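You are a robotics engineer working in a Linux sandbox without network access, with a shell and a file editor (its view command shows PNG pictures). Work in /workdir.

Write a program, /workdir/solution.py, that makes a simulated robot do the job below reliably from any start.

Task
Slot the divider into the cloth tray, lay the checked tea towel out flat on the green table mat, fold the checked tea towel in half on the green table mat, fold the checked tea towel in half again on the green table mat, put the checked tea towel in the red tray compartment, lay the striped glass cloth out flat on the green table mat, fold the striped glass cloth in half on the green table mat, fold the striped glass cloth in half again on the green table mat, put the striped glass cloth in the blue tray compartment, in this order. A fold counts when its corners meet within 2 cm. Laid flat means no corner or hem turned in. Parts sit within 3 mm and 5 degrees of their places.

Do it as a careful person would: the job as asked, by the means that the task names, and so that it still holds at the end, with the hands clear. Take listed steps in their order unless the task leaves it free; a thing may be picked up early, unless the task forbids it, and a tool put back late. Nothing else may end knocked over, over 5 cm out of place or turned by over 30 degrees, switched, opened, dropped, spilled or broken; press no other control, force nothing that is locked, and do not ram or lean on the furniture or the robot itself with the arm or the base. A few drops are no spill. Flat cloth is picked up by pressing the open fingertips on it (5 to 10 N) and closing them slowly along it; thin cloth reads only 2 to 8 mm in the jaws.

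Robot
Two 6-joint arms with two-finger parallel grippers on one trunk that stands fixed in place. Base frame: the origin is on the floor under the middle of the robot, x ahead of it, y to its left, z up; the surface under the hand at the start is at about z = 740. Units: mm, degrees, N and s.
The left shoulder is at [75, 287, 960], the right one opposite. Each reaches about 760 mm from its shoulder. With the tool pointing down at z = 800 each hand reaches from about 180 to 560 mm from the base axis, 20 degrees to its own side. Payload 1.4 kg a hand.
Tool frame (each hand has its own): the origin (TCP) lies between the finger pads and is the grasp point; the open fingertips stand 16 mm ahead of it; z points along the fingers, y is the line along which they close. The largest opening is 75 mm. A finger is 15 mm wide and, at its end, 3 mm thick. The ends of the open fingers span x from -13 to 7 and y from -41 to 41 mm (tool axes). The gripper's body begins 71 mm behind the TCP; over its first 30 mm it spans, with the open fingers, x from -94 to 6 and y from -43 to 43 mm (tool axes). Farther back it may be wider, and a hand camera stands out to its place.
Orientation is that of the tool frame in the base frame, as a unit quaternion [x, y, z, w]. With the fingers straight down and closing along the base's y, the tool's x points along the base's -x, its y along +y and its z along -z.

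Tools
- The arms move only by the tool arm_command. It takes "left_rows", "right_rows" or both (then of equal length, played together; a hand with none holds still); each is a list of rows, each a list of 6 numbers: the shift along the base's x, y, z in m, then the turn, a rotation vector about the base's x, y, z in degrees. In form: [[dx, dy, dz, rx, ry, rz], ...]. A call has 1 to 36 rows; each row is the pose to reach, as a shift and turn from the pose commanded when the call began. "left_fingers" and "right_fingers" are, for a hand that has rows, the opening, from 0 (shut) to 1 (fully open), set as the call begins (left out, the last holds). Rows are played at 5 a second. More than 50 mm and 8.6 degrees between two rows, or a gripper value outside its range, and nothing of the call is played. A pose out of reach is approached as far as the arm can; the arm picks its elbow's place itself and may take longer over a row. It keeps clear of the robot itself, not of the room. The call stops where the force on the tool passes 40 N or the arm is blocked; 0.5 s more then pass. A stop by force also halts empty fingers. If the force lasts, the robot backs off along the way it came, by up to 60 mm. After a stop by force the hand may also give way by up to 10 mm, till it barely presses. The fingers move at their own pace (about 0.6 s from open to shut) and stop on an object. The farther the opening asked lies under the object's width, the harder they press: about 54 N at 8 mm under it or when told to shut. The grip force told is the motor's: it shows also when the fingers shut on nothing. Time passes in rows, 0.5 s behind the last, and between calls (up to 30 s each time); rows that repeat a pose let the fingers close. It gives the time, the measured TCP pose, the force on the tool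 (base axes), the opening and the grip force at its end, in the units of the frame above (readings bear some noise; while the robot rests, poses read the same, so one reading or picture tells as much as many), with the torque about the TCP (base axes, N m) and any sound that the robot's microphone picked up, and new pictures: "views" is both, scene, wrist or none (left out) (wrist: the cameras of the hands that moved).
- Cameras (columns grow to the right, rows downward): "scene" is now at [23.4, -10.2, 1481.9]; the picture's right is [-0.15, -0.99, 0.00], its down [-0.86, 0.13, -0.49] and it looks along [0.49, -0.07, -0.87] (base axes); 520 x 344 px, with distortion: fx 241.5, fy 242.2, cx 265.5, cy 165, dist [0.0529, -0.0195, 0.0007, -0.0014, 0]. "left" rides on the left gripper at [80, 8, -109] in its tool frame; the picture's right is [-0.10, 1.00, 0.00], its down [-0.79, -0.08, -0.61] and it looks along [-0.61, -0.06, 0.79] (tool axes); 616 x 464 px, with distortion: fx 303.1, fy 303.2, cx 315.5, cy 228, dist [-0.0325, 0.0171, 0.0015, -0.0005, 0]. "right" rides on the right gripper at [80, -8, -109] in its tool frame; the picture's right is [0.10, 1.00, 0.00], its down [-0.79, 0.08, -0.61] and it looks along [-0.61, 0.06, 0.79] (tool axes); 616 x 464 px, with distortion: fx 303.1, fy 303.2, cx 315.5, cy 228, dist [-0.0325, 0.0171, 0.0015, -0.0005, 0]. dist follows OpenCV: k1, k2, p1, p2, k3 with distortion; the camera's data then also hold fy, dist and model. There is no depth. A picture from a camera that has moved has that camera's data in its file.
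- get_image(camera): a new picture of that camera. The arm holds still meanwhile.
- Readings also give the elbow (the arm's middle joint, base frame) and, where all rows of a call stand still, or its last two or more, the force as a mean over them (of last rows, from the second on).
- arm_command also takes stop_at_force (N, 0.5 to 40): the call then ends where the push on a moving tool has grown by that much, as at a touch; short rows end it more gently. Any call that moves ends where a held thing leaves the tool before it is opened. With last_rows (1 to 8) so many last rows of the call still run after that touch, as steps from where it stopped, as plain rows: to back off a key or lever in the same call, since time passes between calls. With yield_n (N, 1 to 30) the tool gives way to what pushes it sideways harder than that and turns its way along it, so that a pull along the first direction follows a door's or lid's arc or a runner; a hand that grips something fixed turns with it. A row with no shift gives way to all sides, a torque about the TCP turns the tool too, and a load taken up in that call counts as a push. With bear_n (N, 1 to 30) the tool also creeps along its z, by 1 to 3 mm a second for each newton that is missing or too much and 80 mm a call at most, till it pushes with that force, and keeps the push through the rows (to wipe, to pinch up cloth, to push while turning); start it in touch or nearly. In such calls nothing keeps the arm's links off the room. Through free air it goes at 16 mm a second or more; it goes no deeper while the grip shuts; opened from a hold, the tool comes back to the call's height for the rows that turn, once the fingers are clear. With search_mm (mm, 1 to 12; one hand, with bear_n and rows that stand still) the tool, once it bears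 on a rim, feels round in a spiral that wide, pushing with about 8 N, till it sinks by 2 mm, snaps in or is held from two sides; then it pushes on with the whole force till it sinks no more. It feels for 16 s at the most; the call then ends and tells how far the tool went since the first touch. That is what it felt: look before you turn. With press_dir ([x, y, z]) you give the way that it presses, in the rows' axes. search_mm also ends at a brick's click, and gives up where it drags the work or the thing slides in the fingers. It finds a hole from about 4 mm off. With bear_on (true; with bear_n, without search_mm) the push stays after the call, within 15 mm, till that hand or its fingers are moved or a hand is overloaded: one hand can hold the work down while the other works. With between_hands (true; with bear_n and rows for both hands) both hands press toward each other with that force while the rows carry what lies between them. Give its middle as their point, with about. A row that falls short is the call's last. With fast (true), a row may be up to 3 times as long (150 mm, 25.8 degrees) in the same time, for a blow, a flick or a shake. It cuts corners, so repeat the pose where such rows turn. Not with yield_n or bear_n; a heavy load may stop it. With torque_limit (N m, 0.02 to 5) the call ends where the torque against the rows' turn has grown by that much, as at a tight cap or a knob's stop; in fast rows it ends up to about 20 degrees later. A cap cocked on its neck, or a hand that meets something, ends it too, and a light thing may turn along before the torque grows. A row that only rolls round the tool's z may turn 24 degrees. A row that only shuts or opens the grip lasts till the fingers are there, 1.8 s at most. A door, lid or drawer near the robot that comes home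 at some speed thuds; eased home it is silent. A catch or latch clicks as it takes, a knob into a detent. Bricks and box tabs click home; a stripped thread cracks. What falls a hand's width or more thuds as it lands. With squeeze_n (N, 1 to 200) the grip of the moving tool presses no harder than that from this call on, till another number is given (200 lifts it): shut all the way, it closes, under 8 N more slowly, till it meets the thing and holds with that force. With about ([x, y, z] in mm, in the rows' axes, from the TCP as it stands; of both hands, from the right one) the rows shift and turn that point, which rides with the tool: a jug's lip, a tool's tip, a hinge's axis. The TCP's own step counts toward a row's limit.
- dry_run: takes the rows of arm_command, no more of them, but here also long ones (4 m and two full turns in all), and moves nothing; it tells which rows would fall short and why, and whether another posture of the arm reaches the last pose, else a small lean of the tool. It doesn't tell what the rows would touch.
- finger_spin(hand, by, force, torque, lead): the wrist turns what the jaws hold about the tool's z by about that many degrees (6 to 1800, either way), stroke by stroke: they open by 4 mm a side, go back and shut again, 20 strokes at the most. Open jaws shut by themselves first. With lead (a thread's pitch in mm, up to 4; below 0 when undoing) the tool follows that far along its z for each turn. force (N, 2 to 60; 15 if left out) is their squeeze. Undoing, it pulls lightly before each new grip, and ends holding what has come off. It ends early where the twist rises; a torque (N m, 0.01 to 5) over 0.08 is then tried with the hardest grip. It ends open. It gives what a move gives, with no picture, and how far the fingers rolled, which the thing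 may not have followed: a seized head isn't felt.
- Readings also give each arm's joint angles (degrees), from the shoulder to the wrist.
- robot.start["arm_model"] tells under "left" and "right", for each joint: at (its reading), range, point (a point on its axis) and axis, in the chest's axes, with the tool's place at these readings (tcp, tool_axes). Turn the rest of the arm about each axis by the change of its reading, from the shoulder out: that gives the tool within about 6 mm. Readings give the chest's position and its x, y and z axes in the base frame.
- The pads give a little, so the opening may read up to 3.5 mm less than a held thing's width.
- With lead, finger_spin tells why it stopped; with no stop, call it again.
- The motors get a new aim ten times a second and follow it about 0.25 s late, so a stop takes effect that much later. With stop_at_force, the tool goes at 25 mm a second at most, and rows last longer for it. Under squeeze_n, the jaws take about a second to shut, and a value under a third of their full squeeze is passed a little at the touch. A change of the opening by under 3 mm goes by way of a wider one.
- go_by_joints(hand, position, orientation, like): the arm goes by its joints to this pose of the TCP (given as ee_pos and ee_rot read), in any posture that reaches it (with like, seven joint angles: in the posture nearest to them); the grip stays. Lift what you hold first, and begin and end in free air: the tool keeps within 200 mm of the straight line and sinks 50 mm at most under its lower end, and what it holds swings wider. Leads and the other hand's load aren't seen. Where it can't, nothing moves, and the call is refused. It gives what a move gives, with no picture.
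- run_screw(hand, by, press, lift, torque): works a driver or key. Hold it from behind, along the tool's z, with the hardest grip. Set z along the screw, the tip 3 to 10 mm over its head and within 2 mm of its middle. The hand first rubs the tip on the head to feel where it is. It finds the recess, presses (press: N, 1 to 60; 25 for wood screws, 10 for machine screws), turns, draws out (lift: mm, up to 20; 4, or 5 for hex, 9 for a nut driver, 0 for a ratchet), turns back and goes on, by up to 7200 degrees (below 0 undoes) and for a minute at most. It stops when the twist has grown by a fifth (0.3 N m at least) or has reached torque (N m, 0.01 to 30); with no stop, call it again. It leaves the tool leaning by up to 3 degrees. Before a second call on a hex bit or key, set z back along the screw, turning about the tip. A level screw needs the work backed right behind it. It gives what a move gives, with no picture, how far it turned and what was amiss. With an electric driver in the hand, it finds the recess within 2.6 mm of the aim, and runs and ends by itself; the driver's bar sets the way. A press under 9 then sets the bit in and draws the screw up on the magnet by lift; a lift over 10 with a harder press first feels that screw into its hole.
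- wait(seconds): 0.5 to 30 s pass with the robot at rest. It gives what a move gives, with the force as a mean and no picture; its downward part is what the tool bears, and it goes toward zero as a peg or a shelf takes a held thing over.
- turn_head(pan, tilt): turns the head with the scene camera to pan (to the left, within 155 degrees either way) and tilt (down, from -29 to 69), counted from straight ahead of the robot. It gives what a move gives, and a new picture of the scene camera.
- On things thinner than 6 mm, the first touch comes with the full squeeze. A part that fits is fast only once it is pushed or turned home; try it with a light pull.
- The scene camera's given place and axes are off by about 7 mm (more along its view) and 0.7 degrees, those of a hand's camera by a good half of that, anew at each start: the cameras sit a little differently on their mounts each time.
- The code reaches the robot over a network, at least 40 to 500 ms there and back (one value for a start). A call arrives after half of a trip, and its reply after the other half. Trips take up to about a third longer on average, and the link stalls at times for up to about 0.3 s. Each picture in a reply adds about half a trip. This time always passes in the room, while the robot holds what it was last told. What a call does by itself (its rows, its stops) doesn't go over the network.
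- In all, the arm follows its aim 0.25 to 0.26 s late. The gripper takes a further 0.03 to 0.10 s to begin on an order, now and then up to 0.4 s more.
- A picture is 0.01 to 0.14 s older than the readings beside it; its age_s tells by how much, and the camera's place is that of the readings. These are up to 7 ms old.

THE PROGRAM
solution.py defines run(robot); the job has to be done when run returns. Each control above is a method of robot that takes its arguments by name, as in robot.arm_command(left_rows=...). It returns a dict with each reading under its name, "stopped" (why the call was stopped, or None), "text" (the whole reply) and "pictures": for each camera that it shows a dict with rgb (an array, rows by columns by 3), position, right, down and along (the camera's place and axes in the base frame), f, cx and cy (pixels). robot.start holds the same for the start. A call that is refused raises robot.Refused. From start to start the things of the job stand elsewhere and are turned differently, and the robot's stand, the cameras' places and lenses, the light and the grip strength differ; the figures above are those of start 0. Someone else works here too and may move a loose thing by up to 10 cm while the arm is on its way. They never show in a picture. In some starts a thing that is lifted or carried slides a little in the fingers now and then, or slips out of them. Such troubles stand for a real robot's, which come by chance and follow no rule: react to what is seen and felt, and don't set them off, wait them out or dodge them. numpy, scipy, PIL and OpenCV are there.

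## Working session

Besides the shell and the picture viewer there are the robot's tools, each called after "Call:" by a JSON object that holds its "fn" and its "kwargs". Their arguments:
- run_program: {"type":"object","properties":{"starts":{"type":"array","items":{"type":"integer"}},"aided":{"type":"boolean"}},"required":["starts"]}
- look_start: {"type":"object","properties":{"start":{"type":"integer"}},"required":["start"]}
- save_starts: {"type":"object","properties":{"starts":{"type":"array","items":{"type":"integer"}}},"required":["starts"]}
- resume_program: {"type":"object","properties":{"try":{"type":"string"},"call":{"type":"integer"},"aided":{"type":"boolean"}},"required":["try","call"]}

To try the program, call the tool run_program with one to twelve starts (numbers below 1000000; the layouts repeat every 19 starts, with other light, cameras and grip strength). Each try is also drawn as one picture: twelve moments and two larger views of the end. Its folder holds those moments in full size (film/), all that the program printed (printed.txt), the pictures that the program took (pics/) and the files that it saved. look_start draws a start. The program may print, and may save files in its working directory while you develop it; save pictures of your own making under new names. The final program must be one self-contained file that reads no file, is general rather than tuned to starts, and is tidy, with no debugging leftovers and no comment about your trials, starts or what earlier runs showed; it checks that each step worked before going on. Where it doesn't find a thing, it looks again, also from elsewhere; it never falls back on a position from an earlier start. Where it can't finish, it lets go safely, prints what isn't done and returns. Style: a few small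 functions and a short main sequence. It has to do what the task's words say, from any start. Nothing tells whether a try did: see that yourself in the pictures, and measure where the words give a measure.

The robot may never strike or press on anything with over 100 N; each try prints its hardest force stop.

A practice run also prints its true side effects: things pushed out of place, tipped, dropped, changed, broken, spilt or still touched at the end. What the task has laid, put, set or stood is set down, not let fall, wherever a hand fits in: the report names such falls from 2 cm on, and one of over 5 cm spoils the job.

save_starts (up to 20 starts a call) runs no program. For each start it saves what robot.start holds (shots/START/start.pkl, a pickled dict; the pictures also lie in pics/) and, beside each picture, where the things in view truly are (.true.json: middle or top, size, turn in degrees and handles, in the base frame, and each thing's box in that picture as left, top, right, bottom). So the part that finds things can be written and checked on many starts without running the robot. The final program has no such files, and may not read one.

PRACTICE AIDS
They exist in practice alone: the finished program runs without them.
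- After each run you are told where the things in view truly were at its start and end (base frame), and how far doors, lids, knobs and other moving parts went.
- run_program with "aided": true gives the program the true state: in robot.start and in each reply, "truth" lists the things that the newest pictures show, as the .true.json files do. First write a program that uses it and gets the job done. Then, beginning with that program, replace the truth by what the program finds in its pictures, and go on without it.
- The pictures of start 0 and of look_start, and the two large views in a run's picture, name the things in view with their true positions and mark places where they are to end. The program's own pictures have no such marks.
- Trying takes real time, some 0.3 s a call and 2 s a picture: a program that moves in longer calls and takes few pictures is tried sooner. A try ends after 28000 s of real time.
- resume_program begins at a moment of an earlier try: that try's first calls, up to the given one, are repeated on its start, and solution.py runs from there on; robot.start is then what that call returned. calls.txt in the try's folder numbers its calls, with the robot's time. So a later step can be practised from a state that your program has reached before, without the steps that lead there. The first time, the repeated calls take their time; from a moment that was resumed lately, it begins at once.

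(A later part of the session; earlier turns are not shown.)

```bash
cd /workdir; cat dev/p4_fold.py dev/p5_job.py; cat dev/build.py dev/exp.py dev/dbg.py dev/e45.py
```

```text
# ---------------------------------------------------------------- handling cloth

RUN_ON = {(400, 300): 4, (300, 200): 11, (280, 280): 1, (280, 140): 5}   # how far a hem that is let go springs on, by cloth size


def tip(xy, height, axes, push=0.0):
    """A pose given by its fingertips and their height over the mat."""
    return at(xy, MAT_Z + height) - axes @ TIP, axes, push


def stance(arm, xy, yaw=None, lean=0):
    """The most upright axes, from that lean on, with both fingertips level that reach a spot on the table."""
    for tried in range(lean, 48, 3):
        axes = facing(arm.bearing(xy) if yaw is None else yaw, tried)
        if arm.reaches(*tip(xy, 0, axes)[:2]):
            return axes
    raise Mishap("a spot on the cloth is out of reach")


def touch(rig, spots, opening, push):
    """Sets the open fingertips of {arm: (xy, axes)} on the cloth."""
    rig.move({arm: [tip(xy, 75, axes), tip(xy, 25, axes)] for arm, (xy, axes) in spots.items()},
             fingers=dict.fromkeys(spots, opening), squeeze_n=200)
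    rig.move({arm: [tip(xy, 8, axes)] for arm, (xy, axes) in spots.items()}, speed=50, hold=1)
    aims = {arm: xy + (arm.aim[0] - arm.pose[0])[:2] for arm, (xy, _) in spots.items()}
    rig.move({arm: [tip(aims[arm], 2, axes, push)] for arm, (_, axes) in spots.items()}, speed=50, hold=1)


def holding(arms):
    return all(arm.width > 0.45 for arm in arms)


def check_hold(arms):
    if not holding(arms):
        raise Mishap("the fingers hold no cloth")


def pinch(rig, spots, opening=50):
    """Bunches the cloth between the fingers."""
    for push in (7, 10):
        touch(rig, spots, opening, push)
        rig.grip(dict.fromkeys(spots, 0), squeeze=6, rows=6)
        rig.grip(dict.fromkeys(spots, 0), squeeze=50)
        spots = {arm: spot for arm, spot in spots.items() if arm.width < 1}
        if not spots:
            return
        rig.grip(dict.fromkeys(spots, opening))
    raise Mishap("the fingers catch too little cloth")


def sweep_off(rig, arms, way):
    """Eases the fingers open and draws them off a fold, upwards and along `way`."""
    poses = {arm: arm.aim for arm in arms}
    for ahead, height, opening, speed in ((6, 0, 18, 30), (36, 22, 18, 60), (42, 60, 45, 100)):
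        rig.move({arm: [(place + at(ahead * way, height), axes)] for arm, (place, axes) in poses.items()},
                 speed=speed, hold=int(height == 0), fingers=dict.fromkeys(arms, opening))


def unpinch(rig, spots, opening, ways):
    """Presses the pinches of {arm: (xy, axes)} down and opens them out along their ways."""
    rig.move({arm: [tip(xy, 1, axes, 5)] for arm, (xy, axes) in spots.items()}, speed=50, hold=1)
    rig.move({arm: [tip(xy + ways[arm], 1, axes, 5)] for arm, (xy, axes) in spots.items()},
             speed=120, hold=3, fingers=dict.fromkeys(spots, opening), squeeze_n=200)


def inset(corners, k, depth):
    return corners[k] + depth * (unit(corners[(k + 1) % 4] - corners[k]) + unit(corners[k - 1] - corners[k]))


def fetch(rig, corners, goal, lift):
    """Draws the cloth towards the goal by its leading corner, lifted or under the fingertips, along its diagonal at the last."""
    k = ((goal - goal.mean(0)) @ (goal.mean(0) - corners.mean(0))).argmax()
    lift = lift or not within(rig.mat, corners[k], 3)    # a corner would catch on the mat's edge
    start, end = inset(corners, k, 24 if lift else 16), inset(goal, k, 10)
    bend = np.array([start[0], end[1] + np.clip(start[1] - end[1], *np.multiply([-0.8, 0.8], abs(end[0] - start[0])))])
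    way = np.vstack([np.linspace(start, bend, 5), np.linspace(bend, end, 7)[1:]])
    arm = rig.left if np.linalg.norm(start - rig.right.points[0, :2]) > 590 else rig.right
    way = [xy for xy in way if np.linalg.norm(xy - arm.points[0, :2]) < 620] or [start]
    axes = stance(arm, start)
    if not lift:
        touch(rig, {arm: (start, axes)}, 8, 5)
        rig.move({arm: [tip(xy, 0, axes, 5) for xy in way]}, speed=110, hold=1)
        rig.move({arm: [raised(arm.pose, 40)]}, speed=100)
        return
    pinch(rig, {arm: (start, axes)})
    back = way[-1] - 20 * unit(way[-1] - start)         # trailing back keeps the corner from tucking under
    rig.move({arm: [tip(xy, 40, axes) for xy in [start] + way] + [tip(way[-1], 22, axes), tip(back, 4, axes)]}, speed=150, hold=1)
    rig.grip({arm: 40})


def stroke(rig, ways, push=4):
    """Slides the cloth under the fingertips, {arm: (from, to)}."""
    axes = {arm: stance(arm, max(way, key=lambda xy: np.linalg.norm(xy - arm.points[0, :2])), arm.bearing(way[0]))
            for arm, way in ways.items()}
    touch(rig, {arm: (way[0], axes[arm]) for arm, way in ways.items()}, 8, push)
    rig.move({arm: [tip(way[1], 0, axes[arm], push)] for arm, way in ways.items()}, speed=70, hold=1)
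    rig.move({arm: [raised(arm.pose, 40)] for arm in ways}, speed=100)


def smooth(rig, corners, goal, firmly):
    """Strokes the two corners that are the most amiss to their places, and a little outwards; firmly, those of a pleated hem."""
    amiss, short = goal - corners, sides_of(goal) - sides_of(corners)
    need = np.linalg.norm(amiss, axis=1) + (amiss * (goal - goal.mean(0))).sum(1) / 250
    pair, push, spread = max((NEAR, FAR, [1, 3], [2, 0]), key=lambda pair: need[pair].sum()), 4, 7
    if firmly and short[::2].max() > 12:
        pair, push, spread = FAR if short[0] > short[2] else NEAR, 7, 12
    ways = {}
    for arm, k, other in zip(rig.arms, pair, pair[::-1]):
        way = np.array([inset(corners, k, 12), inset(goal, k, 11) + spread * unit(goal[k] - goal[other])
                        + unit(amiss[k]) * min(4, np.linalg.norm(amiss[k]) / 2)])
        beyond = np.linalg.norm(way - arm.points[0, :2], axis=1).max() - 635
        ways[arm] = way + 1.1 * max(beyond, 0) * unit(goal[3] - goal[0])
    stroke(rig, ways, push)


def hang(rig, corners, goal, pair):
    """Lifts the cloth clear by two neighbouring corners and trails it down flat; by the far ones, in over the table's edge."""
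    ahead, depth = unit(goal[0] - goal[3]), np.linalg.norm(goal[0] - goal[3]) - 20
    way, spots, ends = ahead if pair == FAR else -ahead, {}, {}
    for arm, k, other in zip(rig.arms, pair, pair[::-1]):
        along = unit(corners[other] - corners[k])
        inward = left_of(along) * np.sign(left_of(along) @ (corners.mean(0) - corners[k]))
        spots[arm] = (xy := corners[k] + 38 * along + 24 * inward), stance(arm, xy, wrap(heading(inward), 180), 12)
        ends[arm] = goal[k] - 51 * arm.sign * left_of(ahead) - 20 * way

    def carry(*steps, **options):
        rig.move({arm: [tip(xy - back * way, height, turn(at(-arm.sign * ahead, 0) * min(15, height // 15)) @ facing(heading(ahead), lean))
                        for back, height, lean in steps] for arm, xy in ends.items()}, **options)
        check_hold(ends)

    pinch(rig, spots, 40)
    rig.move({arm: [raised(arm.aim, 60)] for arm in ends}, speed=100)
    if pair == FAR:
        carry((0.6 * depth, depth + 40, 20), speed=170)
        carry((depth + 80, depth + 50, 12), (depth + 80, depth - 65, 12), (0.4 * depth, 50, 45), (50, 25, 45), (8, 10, 45), speed=150)
    else:
        carry((0.5 * depth, depth + 40, 12), speed=170)
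        carry((depth + 30, depth + 30, 12), (depth, depth - 15, 12), (0.4 * depth, 50, 12), (50, 25, 0), (8, 10, 0), speed=150)
    axes = facing(heading(ahead), 45 if pair == FAR else 0)
    unpinch(rig, {arm: (xy, axes) for arm, xy in ends.items()}, 48, {arm: 22 * arm.sign * left_of(ahead) + 4 * way for arm in ends})
    rig.move({arm: [raised(arm.pose, 25), raised(arm.pose, 70)] for arm in ends}, speed=100, fingers=dict.fromkeys(ends, 60))


def slide(rig, start, end):
    """Slides the folded cloth over the mat under the right hand's spread fingertips, from one (xy, yaw) to another."""
    arm = rig.right
    axes = stance(arm, max(start[0], end[0], key=lambda xy: np.linalg.norm(xy - arm.points[0, :2])), end[1])
    touch(rig, {arm: (start[0], turn([0, 0, start[1] - end[1]]) @ axes)}, 70, 4)
    lag = min(10, 4 + np.linalg.norm(end[0] - start[0]) / 3)
    rig.move({arm: [tip(end[0] + lag * unit(end[0] - start[0]), 2, axes, 4)]}, speed=65, hold=1)
    rig.move({arm: [raised(arm.pose, 50)]}, speed=100)


def turn_round(rig, corners):
    """Turns the cloth a quarter turn to the left, by the mat's near edge, under one fingertip of each hand."""
    start, angle, ways = corners.mean(0), rig.mat_yaw + 90 - yaw_of(corners), {}
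    middle = rig.mat[NEAR].mean(0) + (sides_of(corners).max() / 2 + 12) * towards(rig.mat_yaw) + 18 * towards(rig.mat_yaw + 90)
    for arm, k in zip(rig.arms, (1, 3)):
        spoke, ways[arm] = (corners[k] - start) * 0.7, []
        for share in np.linspace(0, 1.03, 7):
            xy = start + (middle - start) * min(1, 2 * share) + turn([0, 0, angle * share])[:2, :2] @ spoke
            ways[arm].append((xy, arm.leaned(at(xy, MAT_Z + 16), facing(angle * (share - 0.5) - 25 * arm.sign))))
    touch(rig, {arm: way[0] for arm, way in ways.items()}, 8, 4)
    rig.move({arm: [tip(xy, 0, axes, 4) for xy, axes in way[1:]] for arm, way in ways.items()}, speed=70, hold=1)
    rig.move({arm: [raised(arm.pose, 40)] for arm in ways}, speed=100)


def inwards(arm, yaw, roll, slope=44, swing=0):
    """Axes that point at the other hand and down; from roll 0 to 180 the camera goes from the far to the near side."""
    return facing(yaw - arm.sign * (90 - swing), 90 - slope) @ turn([0, 0, -arm.sign * (roll - 90)])


def lower_tip(xy, height, axes, opening=0):
    """A pose given by the tip of its lower finger."""
    return tip(xy, height, axes)[0] + axes[:, 1] * np.sign(axes[2, 1]) * opening / 2, axes


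def scoop(rig, spots):
    """Brings a finger of each hand up under the corners that jut over the table's edge, at {arm: xy}, and grips all layers."""
    yaw, grips = rig.edge[1], {}

    def pose(arm, ahead, aside, height, opening, roll):
        xy = spots[arm] + ahead * towards(yaw) + arm.sign * aside * towards(yaw + 90)
        poses = [lower_tip(xy, height, inwards(arm, yaw, grips[arm][0] + roll, swing=grips[arm][1] + more), opening) for more in range(0, 20, 2)]
        return next((tried for tried in poses if arm.reaches(*tried)), poses[-1])

    def go(*steps, **options):
        stop = rig.play({arm: [pose(arm, *step) for step in steps] for arm in spots}, fingers=dict.fromkeys(spots, steps[-1][3]), **options)
        DBG.scooped(rig, spots)  #DBG
        if stop:
            rig.play({arm: [pose(arm, 0, 48, 0, 62, 6), pose(arm, 30, 55, 100, 62, 30)] for arm in spots}, fingers=dict.fromkeys(spots, 62))
            raise Mishap(stop)

    for arm in spots:
        for grips[arm] in ((40, 0), (46, 0), (52, -5), (58, -12)):
            if rig.can_follow(arm, [pose(arm, 30, 55, 100, 72, 30), pose(arm, -7, 42, -35, 72, 0), pose(arm, -5, 3, -35, 72, 0),
                                    pose(arm, -7, 0, -8, 52, 0)]):
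                break
        DBG.say("GRIP", arm.side, grips[arm])  #DBG
    go((30, 55, 100, 72, 30), (-6, 44, 10, 72, 6), squeeze_n=200, hold=1)
    go((-5, 42, -35, 72, 0), (-4, 4, -35, 72, 0), speed=55)
    go((-4, 2, -14, 62, 0), speed=40)
    go((-3, 0, -2, 52, 0), speed=40)
    go((-2, 0, 4, 30, 14), hold=1)
    go((-1, 0, 6, 0, 28), hold=3, squeeze_n=50)
    go((30, 0, 60, 0, 35), speed=80, hold=1)
    DBG.say("SCOOP", [a.width for a in spots])  #DBG


def corner_seen(view, guess, ahead, outward):
    """The cloth's corner on the mat that lies within 5 cm of the guess, or None."""
    plan = Plan(view, step=0.7, box=(guess[0] - 50, guess[0] + 50, guess[1] - 45, guess[1] + 45))
    mask = blobs(ndi.binary_opening(~is_green(plan.rgb) & plan.seen, iterations=2), 400)
    mask &= (plan.places - guess) @ outward > -25
    places = plan.places[mask]
    corner = places[(places @ (ahead + 1.5 * outward)).argmax()] if len(places) else None
    DBG.corner(plan, mask, guess, corner)  #DBG
    return corner if corner is not None and (np.abs(corner - guess) < [45, 40]).all() else None


def fold(rig, corners, size):
    """Takes the cloth's near corners at the table's edge and turns them over on to the far ones; where one slips, lays them back."""
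    (point, yaw), along, doubled = rig.edge, towards(yaw_of(corners)), size[1] < 240
    drag, top = max(0.0, size[0] - 300), 0.39 * size[0]         # a long cloth is drawn nearer, within reach
    starts, grips, targets = {}, {}, dict(zip(rig.arms, corners[FAR] - drag * along))
    for arm, corner, depth in zip(rig.arms, corners[NEAR], (23, 19)):
        jut = (point - corner) @ towards(yaw)
        starts[arm] = corner + jut * along - arm.sign * depth * left_of(along)
        grips[arm] = (jut + RUN_ON[size]) * along + (arm.sign * depth - 5 * doubled) * left_of(along)
        DBG.say("JUT", jut, starts[arm], targets[arm])  #DBG

    def carry(*steps, opening=0, **options):
        stop = rig.play({arm: [lower_tip(xy + (targets[arm] - grips[arm] - xy) * share + arm.sign * out * left_of(along), height,
                                         inwards(arm, heading(along), roll, slope), opening) for share, out, height, roll, slope in steps]
                         for arm, xy in starts.items()}, fingers=dict.fromkeys(starts, opening), **options)
        return not stop and holding(starts)

    def release(share, roll):
        carry((share, 0, 11, roll, 36), opening=18, speed=60, squeeze_n=200)
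        carry(*[(share, out, height, roll, 36) for out, height in ((0, 11), (18, 10), (38, 10), (50, 50))], opening=36, speed=60)

    scoop(rig, starts)
    caught = holding(starts) and (rig.left.width > 1.8 or not doubled)
    if not (caught and carry((0.12, 0, top + 0.7 * drag, 80, 42) if drag else (0.25, 0, 0.8 * top, 80, 42), (0.5, 0, top, 110, 42),
                                      (0.74, 0, 0.6 * top, 150, 40), (0.78, 0, 50, 165, 36), speed=90, hold=2)):
        carry((0.15, 0, 70, 80, 42), (0.08, 0, 11, 60, 36), speed=90)
        release(0.08, 60)
        raise Mishap("a corner has slipped")
    for arm in starts:
        corner = corner_seen(rig.look(arm), targets[arm], along, arm.sign * left_of(along))
        DBG.say("CORNER", None if corner is None else corner - targets[arm], arm.pose[0] - arm.aim[0])  #DBG
        targets[arm] = targets[arm] if corner is None else corner
    carry((0.97, 0, 28, 168, 36), (1, 0, 11, 172, 36), speed=70, hold=1)
    DBG.landed(rig)  #DBG
    release(1, 172)


def take_edge(rig, edge, outward, axes, opening):
    """Pinches up a folded edge between a finger on the mat and one on the cloth; gives the spot that is held."""
    arm, spot = rig.right, edge - (opening - 14) * outward

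    def tilted(width):
        return turn(min(10, np.degrees(3.2 / width)) * at(left_of(outward), 0)) @ axes

    touch(rig, {arm: (spot + opening / 2 * outward, tilted(opening))}, opening, 7)
    for width in np.arange(opening - 8, 9, -8):         # the finger on the cloth stays put, so that the layers do not roll
        rig.play({arm: [tip(spot + (width / 2 - 4) * outward, 2, tilted(width), 7)]}, hold=1, fingers={arm: width}, squeeze_n=200)
< truncated lines 268-375 >
... to halve its long side; gives its new outline, or None."""
    long, short = max(size), min(size)
    if size[1] > size[0]:
        attempt(rig, turn_round, shape.corners)
        shape = see(rig, colour)
        DBG.turned(rig, colour, shape, size[::-1])  #DBG
    for _ in range(3):
        for _ in range(3):
            if short < 240 or sides_of(shape.corners)[::2].min() > short - 15:
                break
            attempt(rig, smooth, shape.corners, shape.fit((long, short))[0], True)
            shape = see(rig, colour)
            DBG.spreaded(rig, colour, shape, (long, short))  #DBG
        if not shape.matches((long, short), 30):
            return None
        folded = attempt(rig, fold_at_edge, colour, shape.corners, (long, short))
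        shape = see(rig, colour, jutting=not folded)
        if folded:
            DBG.folded(rig, colour, shape, (long / 2, short))  #DBG
            return shape if shape.matches((long / 2, short), 22) else None
    return None


def fold_twice(rig, colour, size):
    """Lays the cloth flat and folds it twice, starting over where a fold fails; gives its outline."""
    for _ in range(3):
        shape = lay_flat(rig, colour, size)
        DBG.mark(rig, "flat" + colour)  #DBG
        half = fold_in_half(rig, colour, shape, size)
        quarter = half and fold_in_half(rig, colour, half, (max(size) // 2, min(size)))
        if quarter:
            return quarter
    raise Trouble("it would not fold")


def overhang(view, place, yaw, colour):
    """Where the cloth lies out over its compartment's walls, or None."""
    plan = Plan(view, RIM_Z, box=(place[0] - 160, place[0] + 160, place[1] - 130, place[1] + 300))
    outside = blobs(dyed(plan.rgb, colour, 1.6) & ~within(rectangle(place, yaw, FLOOR_SIZE), plan.places, -10), 15)
    DBG.say("OVER", outside.sum() * 4)  #DBG
    DBG.img("over", np.where(outside[..., None], [0, 255, 255], plan.rgb).astype(np.uint8)[::-1, ::-1])  #DBG
    return plan.places[outside].mean(0) if outside.sum() * plan.step ** 2 > 400 else None


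def put_away(rig, colour, shape, free):
    """Brings the folded cloth level with its compartment and draws it in."""
    rig.park(wide=True)
    tray = search(rig, lambda view: spot_tray(view, rig.mat_yaw, free), "tray", rig.right)
    place, yaw = (tray[0] + tray[1][:, 0] * FLOOR_AT[colour])[:2], heading(tray[1][:, 0])
    for opening, least in ((56, 2.6), (64, 2.6), (64, 0.5)):
        if abs((shape.middle - place) @ towards(yaw)) > 25 or (shape.middle - place) @ towards(yaw + 90) < 270:
            attempt(rig, slide, (shape.corners.mean(0), yaw_of(shape.corners)), (place + 300 * towards(yaw + 90), yaw))
            shape = see(rig, colour)
        if attempt(rig, draw_in, shape, place, yaw, opening, least):
            break
        shape = see(rig, colour)
    else:
        raise Trouble("it cannot be taken up")
    DBG.put(rig, place, yaw, colour)  #DBG
    for _ in range(4):
        rig.park(wide=True)
        rest = overhang(rig.look(), place, yaw, colour)
        if rest is None:
            return
        attempt(rig, stroke, {rig.right: (place + 50 * unit(rest - place), place + 10 * unit(rest - place))})
    raise Trouble("it is not all in its compartment")


def run(robot):
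    robot = DBG.wrap(robot)  #DBG
    rig, left_to_do = Rig(robot), ["the divider", "the checked tea towel", "the striped glass cloth"]
    try:
        rig.park(wide=True)
        find_mat(rig)
        for arm in rig.arms:
            calibrate(rig, arm)
            rig.park(wide=True)
        find_edge(rig)
        rig.park(wide=True)
        DBG.mark(rig, "cal")  #DBG
        slot_divider(rig)
        left_to_do.pop(0)
        for size, free in (((300, 400), ("red", "blue")), ((280, 280), ("blue",))):
            put_away(rig, free[0], fold_twice(rig, free[0], size), free)
            left_to_do.pop(0)
    except (Trouble, Mishap) as trouble:
        let_go(rig)
        print(f"Not done: {', '.join(left_to_do)} ({trouble}).")
        DBG.say("TROUBLE", trouble)  #DBG
    rig.park(wide=True)
import sys,glob,re
parts=sorted(glob.glob('/workdir/dev/p[0-9]_*.py'))
if sys.argv[1]=='final':
    s='\n\n'.join(open(p).read() for p in parts)
    s=''.join(l for l in s.splitlines(True) if '#DBG' not in l)
    open('/workdir/solution.py','w').write(s)
else:
    s='\n\n'.join(open(p).read() for p in parts)
    s="import sys; sys.path.insert(0,'/workdir/dev')\nfrom dbg import DBG\n"+s
    open('/workdir/dev/full.py','w').write(s)
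    if sys.argv[1]!='lib':
        if sys.argv[1]!='dev': s+='\n\n'+open(sys.argv[1]).read()
        open('/workdir/solution.py','w').write(s)
import dbg
SIZES={'red':(300,400),'blue':(280,280)}
def cu_pose(arm,xy,d,lo=-20):
    for lean in range(lo,60,4):
        ax=facing(arm.bearing(xy),lean); cam=ax@arm.mount[1]
        place=at(xy,MAT_Z)-cam@unit([0,-0.26,1])*d-ax@arm.mount[0]
        if arm.reaches(place,ax): break
    return place,ax
def over(rig,xy,name,arm=None,r=135,d=340,res=1.):
    arm=arm or rig.right
    rig.play({arm:[raised(arm.aim,40),cu_pose(arm,xy,d)]},hold=2,fingers={arm:75},speed=240)
    rx,ry=np.broadcast_to(r,2)
    DBG.top(rig.look(arm),name,res=res,z=745,box=(int(xy[0])-rx,int(xy[0])+rx,int(xy[1])-ry,int(xy[1])+ry))
def begin(robot):
    rig=Rig(DBG.wrap(robot)); DBG.watch=''
    rig.park(wide=True); find_mat(rig)
    for a in rig.arms: calibrate(rig,a); rig.park(wide=True)
    DBG.mark(rig,'cal'); return rig
def guarded(f):
    def g(robot):
        try: f(robot)
        except Exception:
            import traceback; DBG.say('CRASH',traceback.format_exc()[-900:])
    return g
def crop(rig,name,box=(170,50,380,230)):
    v=rig.look(); DBG.img(name,cv2.resize(v.rgb[box[1]:box[3],box[0]:box[2]],None,fx=1.6,fy=1.6,interpolation=cv2.INTER_CUBIC))
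def report(name,shape,size):
    c,short=shape.fit(size); out=(np.abs((shape.border-c.mean(0))@np.array([towards(yaw_of(c)),towards(yaw_of(c)+90)]).T)-np.divide(size,2)).max(0)
    DBG.say('FOLD',name,f'area {shape.area/np.prod(size):.2f}',short.max(1),'out',out,sides_of(shape.corners),c.mean(0),yaw_of(c)); return c
def both(rig,name):
    DBG.img(name,np.hstack([rig.look(a).rgb[0:400,130:500] for a in rig.arms]))
def corner_cu(rig,xy,name,L=None):
    L=L or rig.left; rig.play({L:[raised(L.aim,40),cu_pose(L,xy,200,-22)]},hold=2,fingers={L:75},speed=240)
    DBG.top(rig.look(L),name,res=.5,z=744,box=(int(xy[0])-45,int(xy[0])+35,int(xy[1])-40,int(xy[1])+40))
def all3(rig,name):
    ims=[rig.look(a).rgb for a in rig.arms]; v=rig.look(); h=cv2.resize(v.rgb[30:250,130:380],None,fx=464/220,fy=464/220,interpolation=cv2.INTER_CUBIC)
    DBG.img(name,np.hstack(ims+[h[:464]]))
def folded(rig,colour,shape,size):
    n='half' if size[1]>240 else 'quarter'
    q=report(n,shape,size)
    if n=='half':
        over(rig,q.mean(0),'half',rig.left,(125,175),420,1.2); corner_cu(rig,q[1],'hcl'); rig.park(); corner_cu(rig,q[0],'hcr',rig.right)
    else: over(rig,q.mean(0),'quarter'); rig.park(); corner_cu(rig,q[1],'corner')
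    rig.park(); DBG.mark(rig,n+colour)
def turned(rig,colour,shape,size):
    n='turned' if size[1]>240 else 'hturned'; report(n,shape,size); DBG.top(rig.look(),n,res=1.6,box=(280,740,-230,200)); DBG.mark(rig,n+colour)
def corner(plan,mask,guess,c):
    im=plan.rgb.copy(); im[mask^ndi.binary_erosion(mask)]=(0,255,255)
    for p,col in ((guess,(0,0,0)),(c,(255,255,0))):
        if p is not None: cv2.drawMarker(im,tuple(int(v) for v in ((p-plan.origin)/plan.step)[::-1]),col,0,7)
    DBG.img('target',im[::-1,::-1])
DBG.turned=turned; DBG.corner=corner; DBG.spoke=.7; DBG.o=[6,0]
def back(robot):
    import glob,pickle
    def cost(f):
        st=pickle.load(open(f,'rb'))
        return abs(st['t']*.984-robot.start['t'])/3+sum(np.abs(a['reading'][0]-robot.start[a['side']+'_ee_pos']).sum() for a in st['arms'])
    f=min(glob.glob('/workdir/runs/04[7-9]*/m_*.pkl')+glob.glob('/workdir/runs/0[5-9]*/m_*.pkl')+glob.glob('/workdir/runs/1*/m_*.pkl'),key=cost)
    run,name=f.split('/')[-2],f.split('/')[-1][2:-4]
    rig=DBG.resume(robot,globals(),run,name); DBG.say('FROM',run,name,cost(f)); print(run,name); DBG.watch=''; return rig,name
def fresh(rig,robot):
    for a in rig.arms: a.read(robot.start); a.told,a.aim,a.push,a.adrift=a.reading,a.pose,0.,True
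DBG.folded=folded; DBG.over=over; DBG.both=both; DBG.all3=all3; DBG.watch=''; DBG.crop=crop
DBG.sc=[]; DBG.pics=(1,3)
def scooped(rig,spots):
    k=len(DBG.sc); DBG.sc.append(np.vstack([rig.look(x).rgb[70:270,205:425] for x in spots]) if k in DBG.pics else None)
    out=[]
    for x in spots:
        p,ax=x.pose; t=p+ax@TIP-ax[:,1]*np.sign(ax[2,1])*x.width/2; out.append(np.r_[t[:2]-spots[x],t[2]-741,x.width])
    DBG.say('SP',*out)
    if k==6: DBG.img('scoop',np.hstack([i for i in DBG.sc if i is not None])); DBG.sc=[]
def landed(rig):
    DBG.say('LAND',*[f'{x.pose[0]-x.aim[0]} {x.width}' for x in rig.arms])
    DBG.img('landed',np.hstack([rig.look(x).rgb[70:270,205:425] for x in rig.arms]))
DBG.scooped=scooped; DBG.landed=landed

def spreaded(rig,colour,shape,size):
    report('spread',shape,size); DBG.top(rig.look(),'spread',res=1.6,box=(280,740,-230,200))
def put(rig,place,yaw,colour):
    over(rig,place,'put'); xy=place+62*towards(yaw)+(92 if colour=='red' else 65)*towards(yaw+90); R=rig.right
    rig.play({R:[raised(R.aim,10),cu_pose(R,xy,240,-22)]},hold=2,speed=240)
    DBG.top(rig.look(R),'pcorner',res=.5,z=750,box=(int(xy[0])-45,int(xy[0])+35,int(xy[1])-40,int(xy[1])+40))
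DBG.spreaded=spreaded; DBG.put=put
import pickle, sys, os, time, cv2, numpy as np
np.set_printoptions(precision=1,suppress=True,linewidth=200)
class Proxy:
    def __init__(s,robot,d): s._r=robot; s._d=d; s.start=robot.start; s.Refused=robot.Refused
    def __getattr__(s,n):
        f=getattr(s._r,n)
        def g(**k):
            s._d.n+=1
            r=f(**k)
            if 't' in r: s._d.t=r['t']
            if r.get('truth'): s._d.truth.update({t['name']:t for t in r['truth']})
            return r
        return g
class Dbg:
    def __init__(s): s.n=0; s.t=0; s.truth={}; s.f=None; s.t0=time.time(); s.k=0
    def wrap(s,robot):
        s.f=open('log.txt','w'); s.truth.update({t['name']:t for t in robot.start.get('truth',[])}); return Proxy(robot,s)
    def say(s,*a):
        print(f'[{s.n} {s.t:.0f}s]',*[np.round(x,2) if isinstance(x,float) else x for x in a],file=s.f or sys.stdout,flush=True)
    def keep(s,name,o):
        if s.f: pickle.dump(o,open(f'k_{name}.pkl','wb'))
    def img(s,name,rgb):
        if s.f: cv2.imwrite(f'x_{s.n:03d}_{name}.png',np.ascontiguousarray(rgb[...,::-1]))
        else: s.last=rgb
    def moved(s,rig,arms,reply):
        k=2
        while sys._getframe(k).f_code.co_name in('move','carry','go','<lambda>'): k+=1
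        who=sys._getframe(k).f_code.co_name
        if who in('grip','park','jump'): who=sys._getframe(k+1).f_code.co_name+'.'+who
        s.say('  .',who,*[f"|{a.side[0]} {a.pose[0]} e{a.pose[0]-a.aim[0]} Fz{a.force[2]:.0f} w{a.width} t{np.degrees(a.pose[1][2,1]):.1f}" for a in arms],reply['stopped'] or '')
        extra=[l for l in reply['text'].split('\n') if not l.startswith(('left_','right_','chest','head','t:','stops so')) and 'joints allow' not in l]
        if extra: s.say('    !',extra)
    def view(s,rig,name,view):
        if not s.f: return
        pickle.dump(dict(view.__dict__,truth=dict(s.truth),mat=rig.mat),open(f'v_{s.n:03d}_{name}.pkl','wb')); s.img(name,view.rgb)
        c=[f"{n[:7]} {np.array(t['corners']).astype(int).tolist()} top {t['top_z']}" for n,t in s.truth.items() if 'corners' in t and n[:7] in getattr(s,'watch','checked striped')]
        if c: s.say('  pic',name,*c)
    def gaps(s,dye):
        t=s.truth.get({'red':'checked tea towel','blue':'striped glass cloth'}[dye])
        if not t: return ''
        c=np.array(t['corners'])[:,:2]; d=np.linalg.norm(c[:,None]-c,axis=2)
        pr=min((((0,1),(2,3)),((0,3),(1,2))),key=lambda p:d[p[0]]+d[p[1]])
        return f"TRUE pairs {[(c[a]-c[b]).astype(int).tolist() for a,b in pr]} all {d.max():.0f} top {t['top_z']} c {c.astype(int).tolist()}"
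    def box(s,view,rays,corners):
        im=np.ascontiguousarray(view.rgb.copy())
        for i in range(8):
            for j in (1,2,4):
                if not i&j: cv2.polylines(im,[np.round(view.pixels(np.linspace(corners[i],corners[i+j],12))*16).astype(np.int32)],False,(0,255,255),1,cv2.LINE_8,4)
        for u,v in view.pixels(view.place+100*rays@view.axes.T).round().astype(int): im[v%im.shape[0],u%im.shape[1]]=(255,0,255)
        s.img('box',im)
    def mark(s,rig,name,**more):
        rig.take(rig.robot.wait(seconds=.5))
        st=dict(arms=[dict(a.__dict__) for a in rig.arms],rig={k:v for k,v in rig.__dict__.items() if k not in('robot','arms','left','right')},n=s.n,more=more,t=s.t)
        pickle.dump(st,open(f'm_{name}.pkl','wb')); s.say('MARK',name,'call',s.n,f'real {time.time()-s.t0:.0f}')
    def resume(s,robot,G,run,name):
        st=pickle.load(open(f'/workdir/runs/{run}/m_{name}.pkl','rb'))
        rig=G['Rig'].__new__(G['Rig']); rig.robot=s.wrap(robot); rig.__dict__.update(st['rig']); s.n=st['n']; s.t=st['t']
        s.say('resume',robot.start.get('t'),st['t'],robot.start.get('left_ee_pos'),st['arms'][0]['reading'][0],robot.start.get('right_ee_pos'),st['arms'][1]['reading'][0])
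        rig.arms=tuple(G['Arm'].__new__(G['Arm']) for _ in range(2))
        for a,d in zip(rig.arms,st['arms']): a.push=0.; a.adrift=False; a.__dict__.update(d)
        rig.left,rig.right=rig.arms; s.more=st['more']
        return rig
DBG=Dbg()
def topview(view,z=741,res=1.5,box=(250,880,-300,450)):
    X,Y=np.meshgrid(np.arange(box[1],box[0],-res),np.arange(box[3],box[2],-res),indexing='ij')
    uv=view.pixels(np.c_[X.ravel(),Y.ravel(),np.full(X.size,z)]).reshape(*X.shape,2).astype(np.float32)
    im=cv2.remap(view.rgb,uv[...,0],uv[...,1],cv2.INTER_CUBIC)
    for x in range(300,box[1],100):
        for y in range(-600,box[3],100):
            u,v=int((box[3]-y)/res),int((box[1]-x)/res); cv2.drawMarker(im,(u,v),(0,0,0),0,5)
    return im
Dbg.top=lambda s,view,name='top',**k: s.img(name,topview(view,**k))
Dbg.shot=lambda s,rig,arm=None: rig.look(arm)
def variant(n,tag):
    for k in range(1000):
        try: os.close(os.open(f'/workdir/dev/lock/{tag}_{k}',os.O_CREAT|os.O_EXCL)); return k%n
        except FileExistsError: pass
Dbg.variant=lambda s,n,tag: variant(n,tag)
Dbg.hook=lambda s,*a: None

def wtops(s,rig,name,c,rx=190,ry=150,res=1.):
    ims=[]
    for a in rig.arms:
        v=rig.look(a); im=topview(v,z=743,res=res,box=(int(c[0])-rx,int(c[0])+rx,int(c[1])-ry,int(c[1])+ry))
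        for b in rig.arms:
            p=b.pose[0]+b.pose[1]@np.array([7,0,16.]); cv2.drawMarker(im,(int((int(c[1])+ry-p[1])/res),int((int(c[0])+rx-p[0])/res)),(255,255,0),1,9)
        ims.append(im)
    s.img(name,np.hstack(ims))
Dbg.wtops=wtops
Dbg.o=[1,1,0,0]; Dbg.yaw1=-10
exec(open('/workdir/dev/exp.py').read())
run=guarded(run)
```

```bash
cd /workdir; sed -n 314,500p dev/p1_core.py
```

```text
    def gap(self, joints, errors=None):
        """The turn and shift that take read places to true ones in this posture."""
        errors = self.errors if errors is None else errors
        place, axes, points, pins = self.chain(joints)
        weights = [(1.5, (points[1] + points[2]) / 2), (1.0, (points[2] + points[3]) / 2),
                   (0.5, points[4]), (0.4, points[5]), (0.6, points[5] + 40 * axes[:, 2])]
        bent = joints + errors[:6]
        for j in (1, 2, 3):
            moment = sum(mass * (centre - points[j]) for mass, centre in weights[j - 1:])
            bent[j] += errors[5 + j] * 0.00981 * (pins[j, 1] * moment[0] - pins[j, 0] * moment[1])
        true_place, true_axes, _, _ = self.chain(bent)
        rotation = true_axes @ axes.T
        return rotation, true_place + errors[9:12] - rotation @ place

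    @property
    def pose(self):
        """Where the tool truly is."""
        rotation, shift = self.gap(self.joints)
        return rotation @ self.reading[0] + shift, rotation @ self.reading[1]

    def command(self, place, axes, push=0.0):
        """The pose to tell for a true pose; `push` (N) preloads the soft joints straight down."""
        told = place, axes
        for _ in range(2):
            joints, reached = self.solve(*told)
            rotation, shift = self.gap(joints)
            told = rotation.T @ (place - shift), rotation.T @ axes
        if push:
            here, tool, points, pins = self.chain(joints)
            torques = np.cross(pins, here - points) @ (-push * UP) / 1000
            there, sprung, _, _ = self.chain(joints + np.degrees(torques / JOINT_STIFFNESS))
            told = told[0] + there - here, sprung @ tool.T @ told[1]
        return told

    def reaches(self, place, axes):
        return self.solve(*self.command(place, axes))[1]

    def leaned(self, place, axes):
        """The axes, with the fingers swung away from the shoulder as far as the place needs."""
        pivot = np.r_[towards(self.bearing(place) - 90), 0]
        return next((tried for lean in range(0, 72, 4) if self.reaches(place, tried := turn(lean * pivot) @ axes)), axes)

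    def camera(self, view, joints, errors=None):
        rotation, shift = self.gap(joints, errors)
        errors = self.errors if errors is None else errors
        return remounted(rotation @ view.place + shift, rotation @ view.axes, errors[12:])

    def calibrate(self, sightings, mat):
        """Fits the errors to (view, joints, mat lines) sightings and to the fingers in them; gives the misfit."""
        view = sightings[0][0]
        local = (TIP_EDGES - self.mount[0]) @ self.mount[1]
        steady = np.percentile([s[0].rgb for s in sightings], 75, axis=0)
        seen = finger_points(steady, view.pixels(view.place + local @ view.axes.T))
        if seen is None:
            return np.inf

        def misfit(scaled):
            errors = self.USUAL + scaled * self.SPREAD
            tips = (local - errors[12:15]) @ turn(errors[15:])
            return np.concatenate([line_errors(*self.camera(v, q, errors), lines, mat, MAT_Z) for v, q, lines in sightings]
                                  + [600 * (tips / tips[:, 2:] - view.rays(seen))[:, :2].ravel(), scaled])

        fit = least_squares(misfit, least_squares(misfit, np.zeros(18), max_nfev=8).x, loss="soft_l1", f_scale=2, max_nfev=12)
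        self.errors = self.USUAL + fit.x * self.SPREAD
        return np.median(np.abs(fit.fun[:-22]))


class Rig:
    """The robot with its calibration: takes and gives true poses."""

    def __init__(self, robot):
        self.robot = robot
        self.left, self.right = self.arms = Arm("left", robot.start), Arm("right", robot.start)
        self.head_shift, self.whites = np.zeros(6), {}
        self.mat = self.mat_centre = self.mat_yaw = self.edge = None

    def take(self, reply):
        for arm in self.arms:
            arm.read(reply)
        return reply

    def look(self, arm=None):
        """A new picture from a hand, or from the head."""
        name = arm.side if arm else "scene"
        view = View(self.robot.get_image(camera=name)["pictures"][name], self.whites[name])
        view.place, view.axes = arm.camera(view, arm.joints) if arm else remounted(view.place, view.axes, self.head_shift)
        DBG.view(self, name, view)  #DBG
        return view

    def rows(self, paths, speed):
        """Commanded poses, five a second, along straight legs that all the given hands finish together."""
        rows, ends = {arm: [arm.told] for arm in paths}, {}
        legs = {arm: [(*arm.aim, arm.push)] + [(*pose, 0.0)[:3] for pose in path] for arm, path in paths.items()}
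        for k in range(1, max(map(len, legs.values()))):
            spans = {arm: (leg[k - 1], leg[k]) for arm, leg in legs.items() if k < len(leg)}
            pieces = max(steps_between(a, b, 90, 32) for a, b in spans.values())
            for share in np.arange(1, pieces + 1) / pieces:
                goals = {arm: rows[arm][-1] for arm in paths}
                for arm, (a, b) in spans.items():
                    place, axes = between(a, b, share)
                    ends[arm] = place, arm.leaned(place, axes), a[2] + (b[2] - a[2]) * share
                    goals[arm] = arm.command(*ends[arm])
                count = max(steps_between(rows[arm][-1], goals[arm], min(speed / 5, 48), 8) for arm in paths)
                for arm in paths:
                    rows[arm] += [between(rows[arm][-1], goals[arm], s / count) for s in range(1, count + 1)]
        return rows, ends

    def play(self, paths, speed=200.0, hold=0, fingers=None, **options):
        """Plays {arm: [(place, axes[, push]), ...]} together. Gives None, or why the robot stopped."""
        rows, ends = self.rows(paths, speed)
        rows = {arm: poses[1:] + poses[-1:] * hold for arm, poses in rows.items()}
        while any(rows.values()):
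            call = {arm.side + "_fingers": float(np.clip(mm / 75, 0, 1)) for arm, mm in (fingers or {}).items()}
            for arm, poses in rows.items():
                call[arm.side + "_rows"] = [row_between(arm.told, pose) for pose in poses[:36]]
            reply = self.take(self.robot.arm_command(**call, **options))
            short = [(int(row), float(mm)) for row, mm in re.findall(r"\(row (\d+):.*?short by ([\d.]+) mm", reply["text"])]
            played = min(short)[0] if short else 36         # a row that falls short ends the call
            stop = reply["stopped"] or ("out of reach" if any(mm > 8 for _, mm in short) else None)
            for arm, poses in rows.items():
                arm.told, rows[arm] = poses[:played][-1], poses[played:]
                if stop:
                    arm.told, arm.aim, arm.push = arm.reading, arm.pose, 0.0
                elif arm in ends:
                    arm.aim, arm.push = ends[arm][:2], ends[arm][2]
                arm.adrift |= bool(stop or short)
            DBG.moved(self, paths, reply)  #DBG
            if stop:
                return stop
        return None

    def move(self, paths, **options):
        if stop := self.play(paths, **options):
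            raise Mishap(stop)

    def can_follow(self, arm, poses):
        """Whether the robot lets the hand go through these poses."""
        rows = [row_between(arm.told, arm.command(*pose)) for pose in poses]
        return "short by" not in self.robot.dry_run(**{arm.side + "_rows": rows})["text"]

    def grip(self, fingers, squeeze=200, rows=1):
        """Sets {arm: opening} with the hands standing still."""
        self.play({arm: [] for arm in fingers}, hold=rows, fingers=fingers, squeeze_n=squeeze)

    def jump(self, arm, place, axes):
        """Goes through free air by the joints, which also renews the commanded pose."""
        axes = arm.leaned(place, axes)
        told = arm.command(place, axes)
        try:
            reply = self.take(self.robot.go_by_joints(hand=arm.side, position=told[0].tolist(),
                                                      orientation=Rotation.from_matrix(told[1]).as_quat().tolist()))
        except self.robot.Refused:
            return self.play({arm: [(place, axes)]})
        arm.told, arm.aim = (arm.reading, arm.pose) if reply["stopped"] else (told, (place, axes))
        arm.push, arm.adrift = 0.0, bool(reply["stopped"])
        DBG.moved(self, [arm], reply)  #DBG
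        return reply["stopped"]

    def park(self, arms=None, wide=False):
        """Takes the hands up and aside, out of the head's view of the mat (wide: of the whole table)."""
        paths = {}
        for arm in arms or self.arms:
            bearing = arm.sign * (55 if wide else 12)
            place = at(arm.points[0, :2] + 270 * towards(bearing), 960)
            rise = arm.aim[0] + UP * max(0.0, 850 - arm.aim[0][2])
            paths[arm] = [(rise, arm.aim[1]), (place, facing(bearing))]
        self.play(paths, speed=240, hold=1)
        for arm in paths:
            if arm.adrift:
                self.jump(arm, *paths[arm][-1])


def find_mat(rig):
    """Finds the mat, and corrects the head camera's pose by it."""
    for pan, tilt in ((0, 58), (-8, 54), (8, 62)):
        picture = rig.take(rig.robot.turn_head(pan=pan, tilt=tilt))["pictures"]["scene"]
        rig.whites["scene"] = table_colour([picture])
        view = View(picture, rig.whites["scene"])
        rows, columns = np.nonzero(blobs(ndi.binary_opening(is_green(view.rgb), iterations=2), 3000))
        if len(rows) == 0:
            continue
        centre, _, angle = cv2.minAreaRect(view.ground(np.c_[columns, rows], MAT_Z).astype(np.float32))
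        lines = mat_lines(view, wrap(angle, 90))
        if len(lines) < 8:
            continue
```

```bash
cd /workdir; sed -n 255,291p dev/p4_fold.py; sed -n 1,90p dev/p5_job.py; cat dev/sheet.py dev/pick.py dev/seq.py dev/lg.sh
```

```text
    release(1, 172)


def take_edge(rig, edge, outward, axes, opening):
    """Pinches up a folded edge between a finger on the mat and one on the cloth; gives the spot that is held."""
    arm, spot = rig.right, edge - (opening - 14) * outward

    def tilted(width):
        return turn(min(10, np.degrees(3.2 / width)) * at(left_of(outward), 0)) @ axes

    touch(rig, {arm: (spot + opening / 2 * outward, tilted(opening))}, opening, 7)
    for width in np.arange(opening - 8, 9, -8):         # the finger on the cloth stays put, so that the layers do not roll
        rig.play({arm: [tip(spot + (width / 2 - 4) * outward, 2, tilted(width), 7)]}, hold=1, fingers={arm: width}, squeeze_n=200)
    rig.grip({arm: 0}, squeeze=50)
    rig.move({arm: [tip(spot + 4 * outward, 20, axes)]}, speed=90)
    return spot + 4 * outward


def draw_in(rig, shape, place, yaw, opening, least):
    """Takes the folded cloth by its right edge, at least so thick, and draws it over the tray's wall to its place."""
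    arm, way, outward = rig.right, towards(yaw - 90), towards(yaw_of(shape.corners) - 90)
    back, edge = shape.span(shape.middle, shape.middle + outward)
    end = place + way * (np.linalg.norm(edge - back) / 2 - opening + 29)
    axes = stance(arm, end, yaw)
    first = stance(arm, edge, yaw_of(shape.corners), round(np.degrees(np.arccos(-axes[2, 2]))))
    start = take_edge(rig, edge + 2 * outward, outward, first, opening)
    DBG.say("EDGE", arm.width)  #DBG
    DBG.img("edge", rig.look(arm).rgb[60:260, 175:455])  #DBG
    if arm.width < least:
        rig.move({arm: [tip(start + 6 * outward, 8, first)]}, speed=60)
        sweep_off(rig, [arm], outward)
        raise Mishap("the fingers catch only some of the layers")
    rig.move({arm: [tip(start + 45 * outward, 85, axes), tip(end - 130 * way, 85, axes)]}, speed=90)
    check_hold([arm])
    rig.move({arm: [tip(end - 30 * way, 60, axes), tip(end, 30, axes), tip(end, 14, axes)]}, speed=90, hold=1)
    rig.grip({arm: 22})
    rig.move({arm: [tip(end + 24 * way, 16, axes), tip(end + 26 * way, 75, axes)]}, speed=60)
# ---------------------------------------------------------------- the job

def see(rig, colour, wide=False, jutting=False):
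    """The outline of the cloth of that colour, with the hands out of the way."""
    def finder(view):
        plan = Plan(view)
        mask = cloth_mask(plan, rig.mat, colour)
        DBG.top(view, "top", res=1.6, box=(230, 740, -290, 330))  #DBG
        shape = None if mask is None else Shape(plan, mask, rig.mat)
        if shape and jutting:
            shape.find_hem(view, rig.edge)
        return shape

    rig.park(wide=wide)
    return search(rig, finder, colour + " cloth", rig.left)


def let_go(rig):
    """Sets down on the mat what the fingers hold, and opens them."""
    tips = {arm: arm.aim[0] + arm.aim[1] @ TIP for arm in rig.arms if 0.45 < arm.width < 15}
    if tips and max(place[2] for place in tips.values()) > MAT_Z + 15:
        middle = np.mean(list(tips.values()), 0)
        shift = np.clip(middle[:2], rig.mat_centre - [60, 60], rig.mat_centre + [-20, 60]) - middle[:2]
        rig.play({arm: [tip(place[:2] + shift / 2, max(place[2] - MAT_Z, 90), facing(0, 12)), tip(place[:2] + shift, 12, facing(0, 24))]
                  for arm, place in tips.items()}, speed=120, hold=1)
    rig.grip(dict.fromkeys(rig.arms, 40))


def attempt(rig, step, *arguments):
    done = succeeds(step, rig, *arguments)
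    if not done:
        let_go(rig)
    return done


def lay_flat(rig, colour, size):
    """Works on the cloth till it lies flat by the mat's near edge; gives its outline."""
    goal = rectangle(rig.mat[NEAR].mean(0) + (size[0] / 2 + 30) * towards(rig.mat_yaw), rig.mat_yaw, size)
    pairs, faults = [FAR, NEAR], []
    for step in range(28):
        shape = see(rig, colour, wide=step == 0)
        corners, short = shape.fit(size)
        placed = np.linalg.norm(corners - goal, axis=1).max() < 30 and within(rig.mat, corners, 4).all()
        fault = max(short.max(), (np.tile(size[::-1], 2) - sides_of(shape.corners)).max())
        DBG.say("flat?", colour, f"on {shape.on_mat:.2f} area {shape.area / np.prod(size):.2f}", short.max(1), sides_of(shape.corners), (corners - goal).mean(0), yaw_of(corners), placed)  #DBG
        if placed and fault < 9 + min(len(faults), 6):
            return shape
        if shape.on_mat < 0.5:
            attempt(rig, fetch, shape.corners, goal + [0.18 * (goal.mean(0) - shape.middle)[0], size[1] / 3 - 90], size[1] > 300 or step % 2)
        elif sides_of(shape.corners)[1::2].min() > size[0] + 60:
            attempt(rig, turn_round, shape.corners)
        elif len(faults) < 4 or len(faults) < 9 and (fault < 20 or fault < faults[-2] - 8):
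            faults.append(fault)
            attempt(rig, smooth, shape.corners, corners if placed else goal, len(faults) > 2)
        else:
            attempt(rig, hang, shape.corners, goal, pairs[0])
            pairs, faults = pairs[::-1], []
    raise Trouble("it would not lie flat")


def fold_at_edge(rig, colour, corners, size):
    """Slides the cloth till its near hem juts a little over the table's edge, and folds it there."""
    point, yaw = rig.edge
    ahead, aside, wide = towards(yaw), towards(yaw + 90), size[1] > 240
    point = point + (28 if wide else 5) * aside
    for slack in (4, 4, 4.5, 5.5, 7, 8):
        hem, lie = corners[NEAR], yaw_of(corners)
        DBG.say("JUTS", (point - hem) @ ahead, lie, hem.mean(0))  #DBG
        if np.abs((point - hem) @ ahead - 24).max() < slack and abs((hem.mean(0) - point) @ aside) < 3 * slack:
            return fold(rig, corners, size)
        if wide:
            reach = np.linalg.norm(hem[0] - hem[1]) / 2 - 22
            ways = {arm: (xy + 50 * towards(lie) - 25 * arm.sign * towards(lie + 90), point + 26 * ahead + arm.sign * reach * aside)
                    for arm, xy in zip(rig.arms, hem)}
            stroke(rig, {arm: (start, end + 13 * unit(end - start)) for arm, (start, end) in ways.items()})
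        else:
            skew = np.clip(wrap(heading(hem[1] - hem[0]) + 90 - lie), -6, 6)
            slide(rig, (hem.mean(0) + 70 * towards(lie), lie + skew), (point + 46 * ahead, yaw))
        corners = see(rig, colour, jutting=True).corners
    raise Mishap("the hem will not lie along the table's edge")


def fold_in_half(rig, colour, shape, size):
    """Folds the cloth, which measures `size` ahead and across, so as to halve its long side; gives its new outline, or None."""
    long, short = max(size), min(size)
    if size[1] > size[0]:
        attempt(rig, turn_round, shape.corners)
        shape = see(rig, colour)
        DBG.turned(rig, colour, shape, size[::-1])  #DBG
    for _ in range(3):
import cv2,glob,numpy as np,re,sys
# sheet.py RUN  name[:scale[:crop]] ... : one column per start, rows = (name x cloth)
run=sys.argv[1]; cols=[]
ds=sorted(glob.glob(f'/workdir/runs/{run}_*'))
def tag(d):
    m=re.search(r'TAG (\S+)',open(d+'/log.txt').read()); return m[1] if m else ''
ds.sort(key=tag)
for d in ds:
    col=[]
    for spec in sys.argv[2:]:
        name,k,sc,*crop=spec.split(':'); fs=sorted(glob.glob(d+f'/x_*_{name}.png')); k=int(k)
        if not -len(fs)<=k<len(fs): col.append(None); continue
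        a=cv2.imread(fs[k])
        if crop: x0,y0,x1,y1=map(int,crop[0].split(',')); a=a[y0:y1,x0:x1]
        col.append(cv2.resize(a,None,fx=float(sc),fy=float(sc),interpolation=cv2.INTER_AREA if float(sc)<1 else cv2.INTER_CUBIC))
    if any(c is not None for c in col): cols.append((d,col))
H=[max([c[i].shape[0] for _,c in cols if c[i] is not None]+[1]) for i in range(len(cols[0][1]))]; W=max(i.shape[1] for _,c in cols for i in c if i is not None)
out=[]
for d,c in cols:
    im=np.vstack([np.zeros((h,W,3),np.uint8) if i is None else np.pad(i,((0,h-i.shape[0]),(0,W-i.shape[1]),(0,0))) for i,h in zip(c,H)])
    cv2.putText(im,d.split('start')[-1]+' '+tag(d),(2,12),0,.45,(0,255,255),1); out.append(im)
per=max(1,2000//W); per=-(-len(out)//-(-len(out)//per))
while len(out)%per: out.append(out[0]*0)
cv2.imwrite('/workdir/v.png',np.vstack([np.hstack(out[i:i+per]) for i in range(0,len(out),per)]))
import cv2,glob,numpy as np,sys
# pick.py RUN start:name:k,name:k ... one row per argument
rows=[]
for a in sys.argv[2:]:
    s,*specs=a.split(',');d=glob.glob(f'/workdir/runs/{sys.argv[1]}_start{s}')[0]; ims=[]
    for sp in specs:
        n,k,*sc=sp.split(':'); im=cv2.imread(sorted(glob.glob(d+f'/x_*_{n}.png'))[int(k)])
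        if sc: im=cv2.resize(im,None,fx=float(sc[0]),fy=float(sc[0]),interpolation=cv2.INTER_CUBIC)
        ims.append(im)
    H=max(i.shape[0] for i in ims); r=np.hstack([np.pad(i,((0,H-i.shape[0]),(0,2),(0,0))) for i in ims]).copy(); cv2.putText(r,s,(2,12),0,.45,(0,255,255),1); rows.append(r)
W=max(r.shape[1] for r in rows); cv2.imwrite('/workdir/v.png',np.vstack([np.pad(r,((0,2),(0,W-r.shape[1]),(0,0))) for r in rows]))
import cv2,glob,numpy as np,re,sys
# seq.py RUN start:fromregex:count[:skip] ... rows of the head's plan pictures with the step that followed
rows=[]
for a in sys.argv[2:]:
    s,rx,n,*skip=a.split(':'); d=glob.glob(f'/workdir/runs/{sys.argv[1]}_start{s}')[0]; L=open(d+'/log.txt').read().split('\n')
    c0=next(int(l[1:].split()[0]) for l in L if re.search(rx,l)); fs=[f for f in sorted(glob.glob(d+'/x_*_top.png'),key=lambda f:int(f.split('x_')[-1].split('_')[0])) if int(f.split('x_')[-1].split('_')[0])>=c0]
    fs=fs[int(skip[0]) if skip else 0:][:int(n)]; ims=[]
    for f in fs:
        c=int(f.split('x_')[-1].split('_')[0]); im=cv2.resize(cv2.imread(f)[40:,40:],None,fx=.57,fy=.57,interpolation=cv2.INTER_AREA)
        nxt=next((m[2] for l in L if (m:=re.match(r'\[(\d+) \S+   \. (\w+)',l)) and int(m[1])>c and m[2] not in('touch','pinch','see')),'')
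        cv2.putText(im,f'{s} {c} {nxt}',(2,12),0,.42,(0,255,255),1); ims.append(im)
    while len(ims)%10: ims.append(ims[0]*0)
    rows+=[np.hstack(ims[i:i+10]) for i in range(0,len(ims),10)]
cv2.imwrite('/workdir/v.png',np.vstack(rows))
#!/bin/bash
# lg.sh RUN [regex]
for d in $(ls -d /workdir/runs/$1_*); do echo "== ${d##*/}"; grep -hE "${2:-flat\?|FOLD|MISHAP|CRASH|TROUBLE|VARI}" $d/log.txt | sed -E 's/\.[0-9]?([] ])/\1/g; s/  */ /g; s/\[ /[/g; s/ \]/]/g' | cut -c1-140; done
```

```bash
cd /workdir; python3 dev/sheet.py 086 hcl:0:1 hcr:0:1 corner:0:1 pcorner:0:1 hcl:1:1 hcr:1:1 corner:1:1 pcorner:1:1
```

```text
(no output)
```

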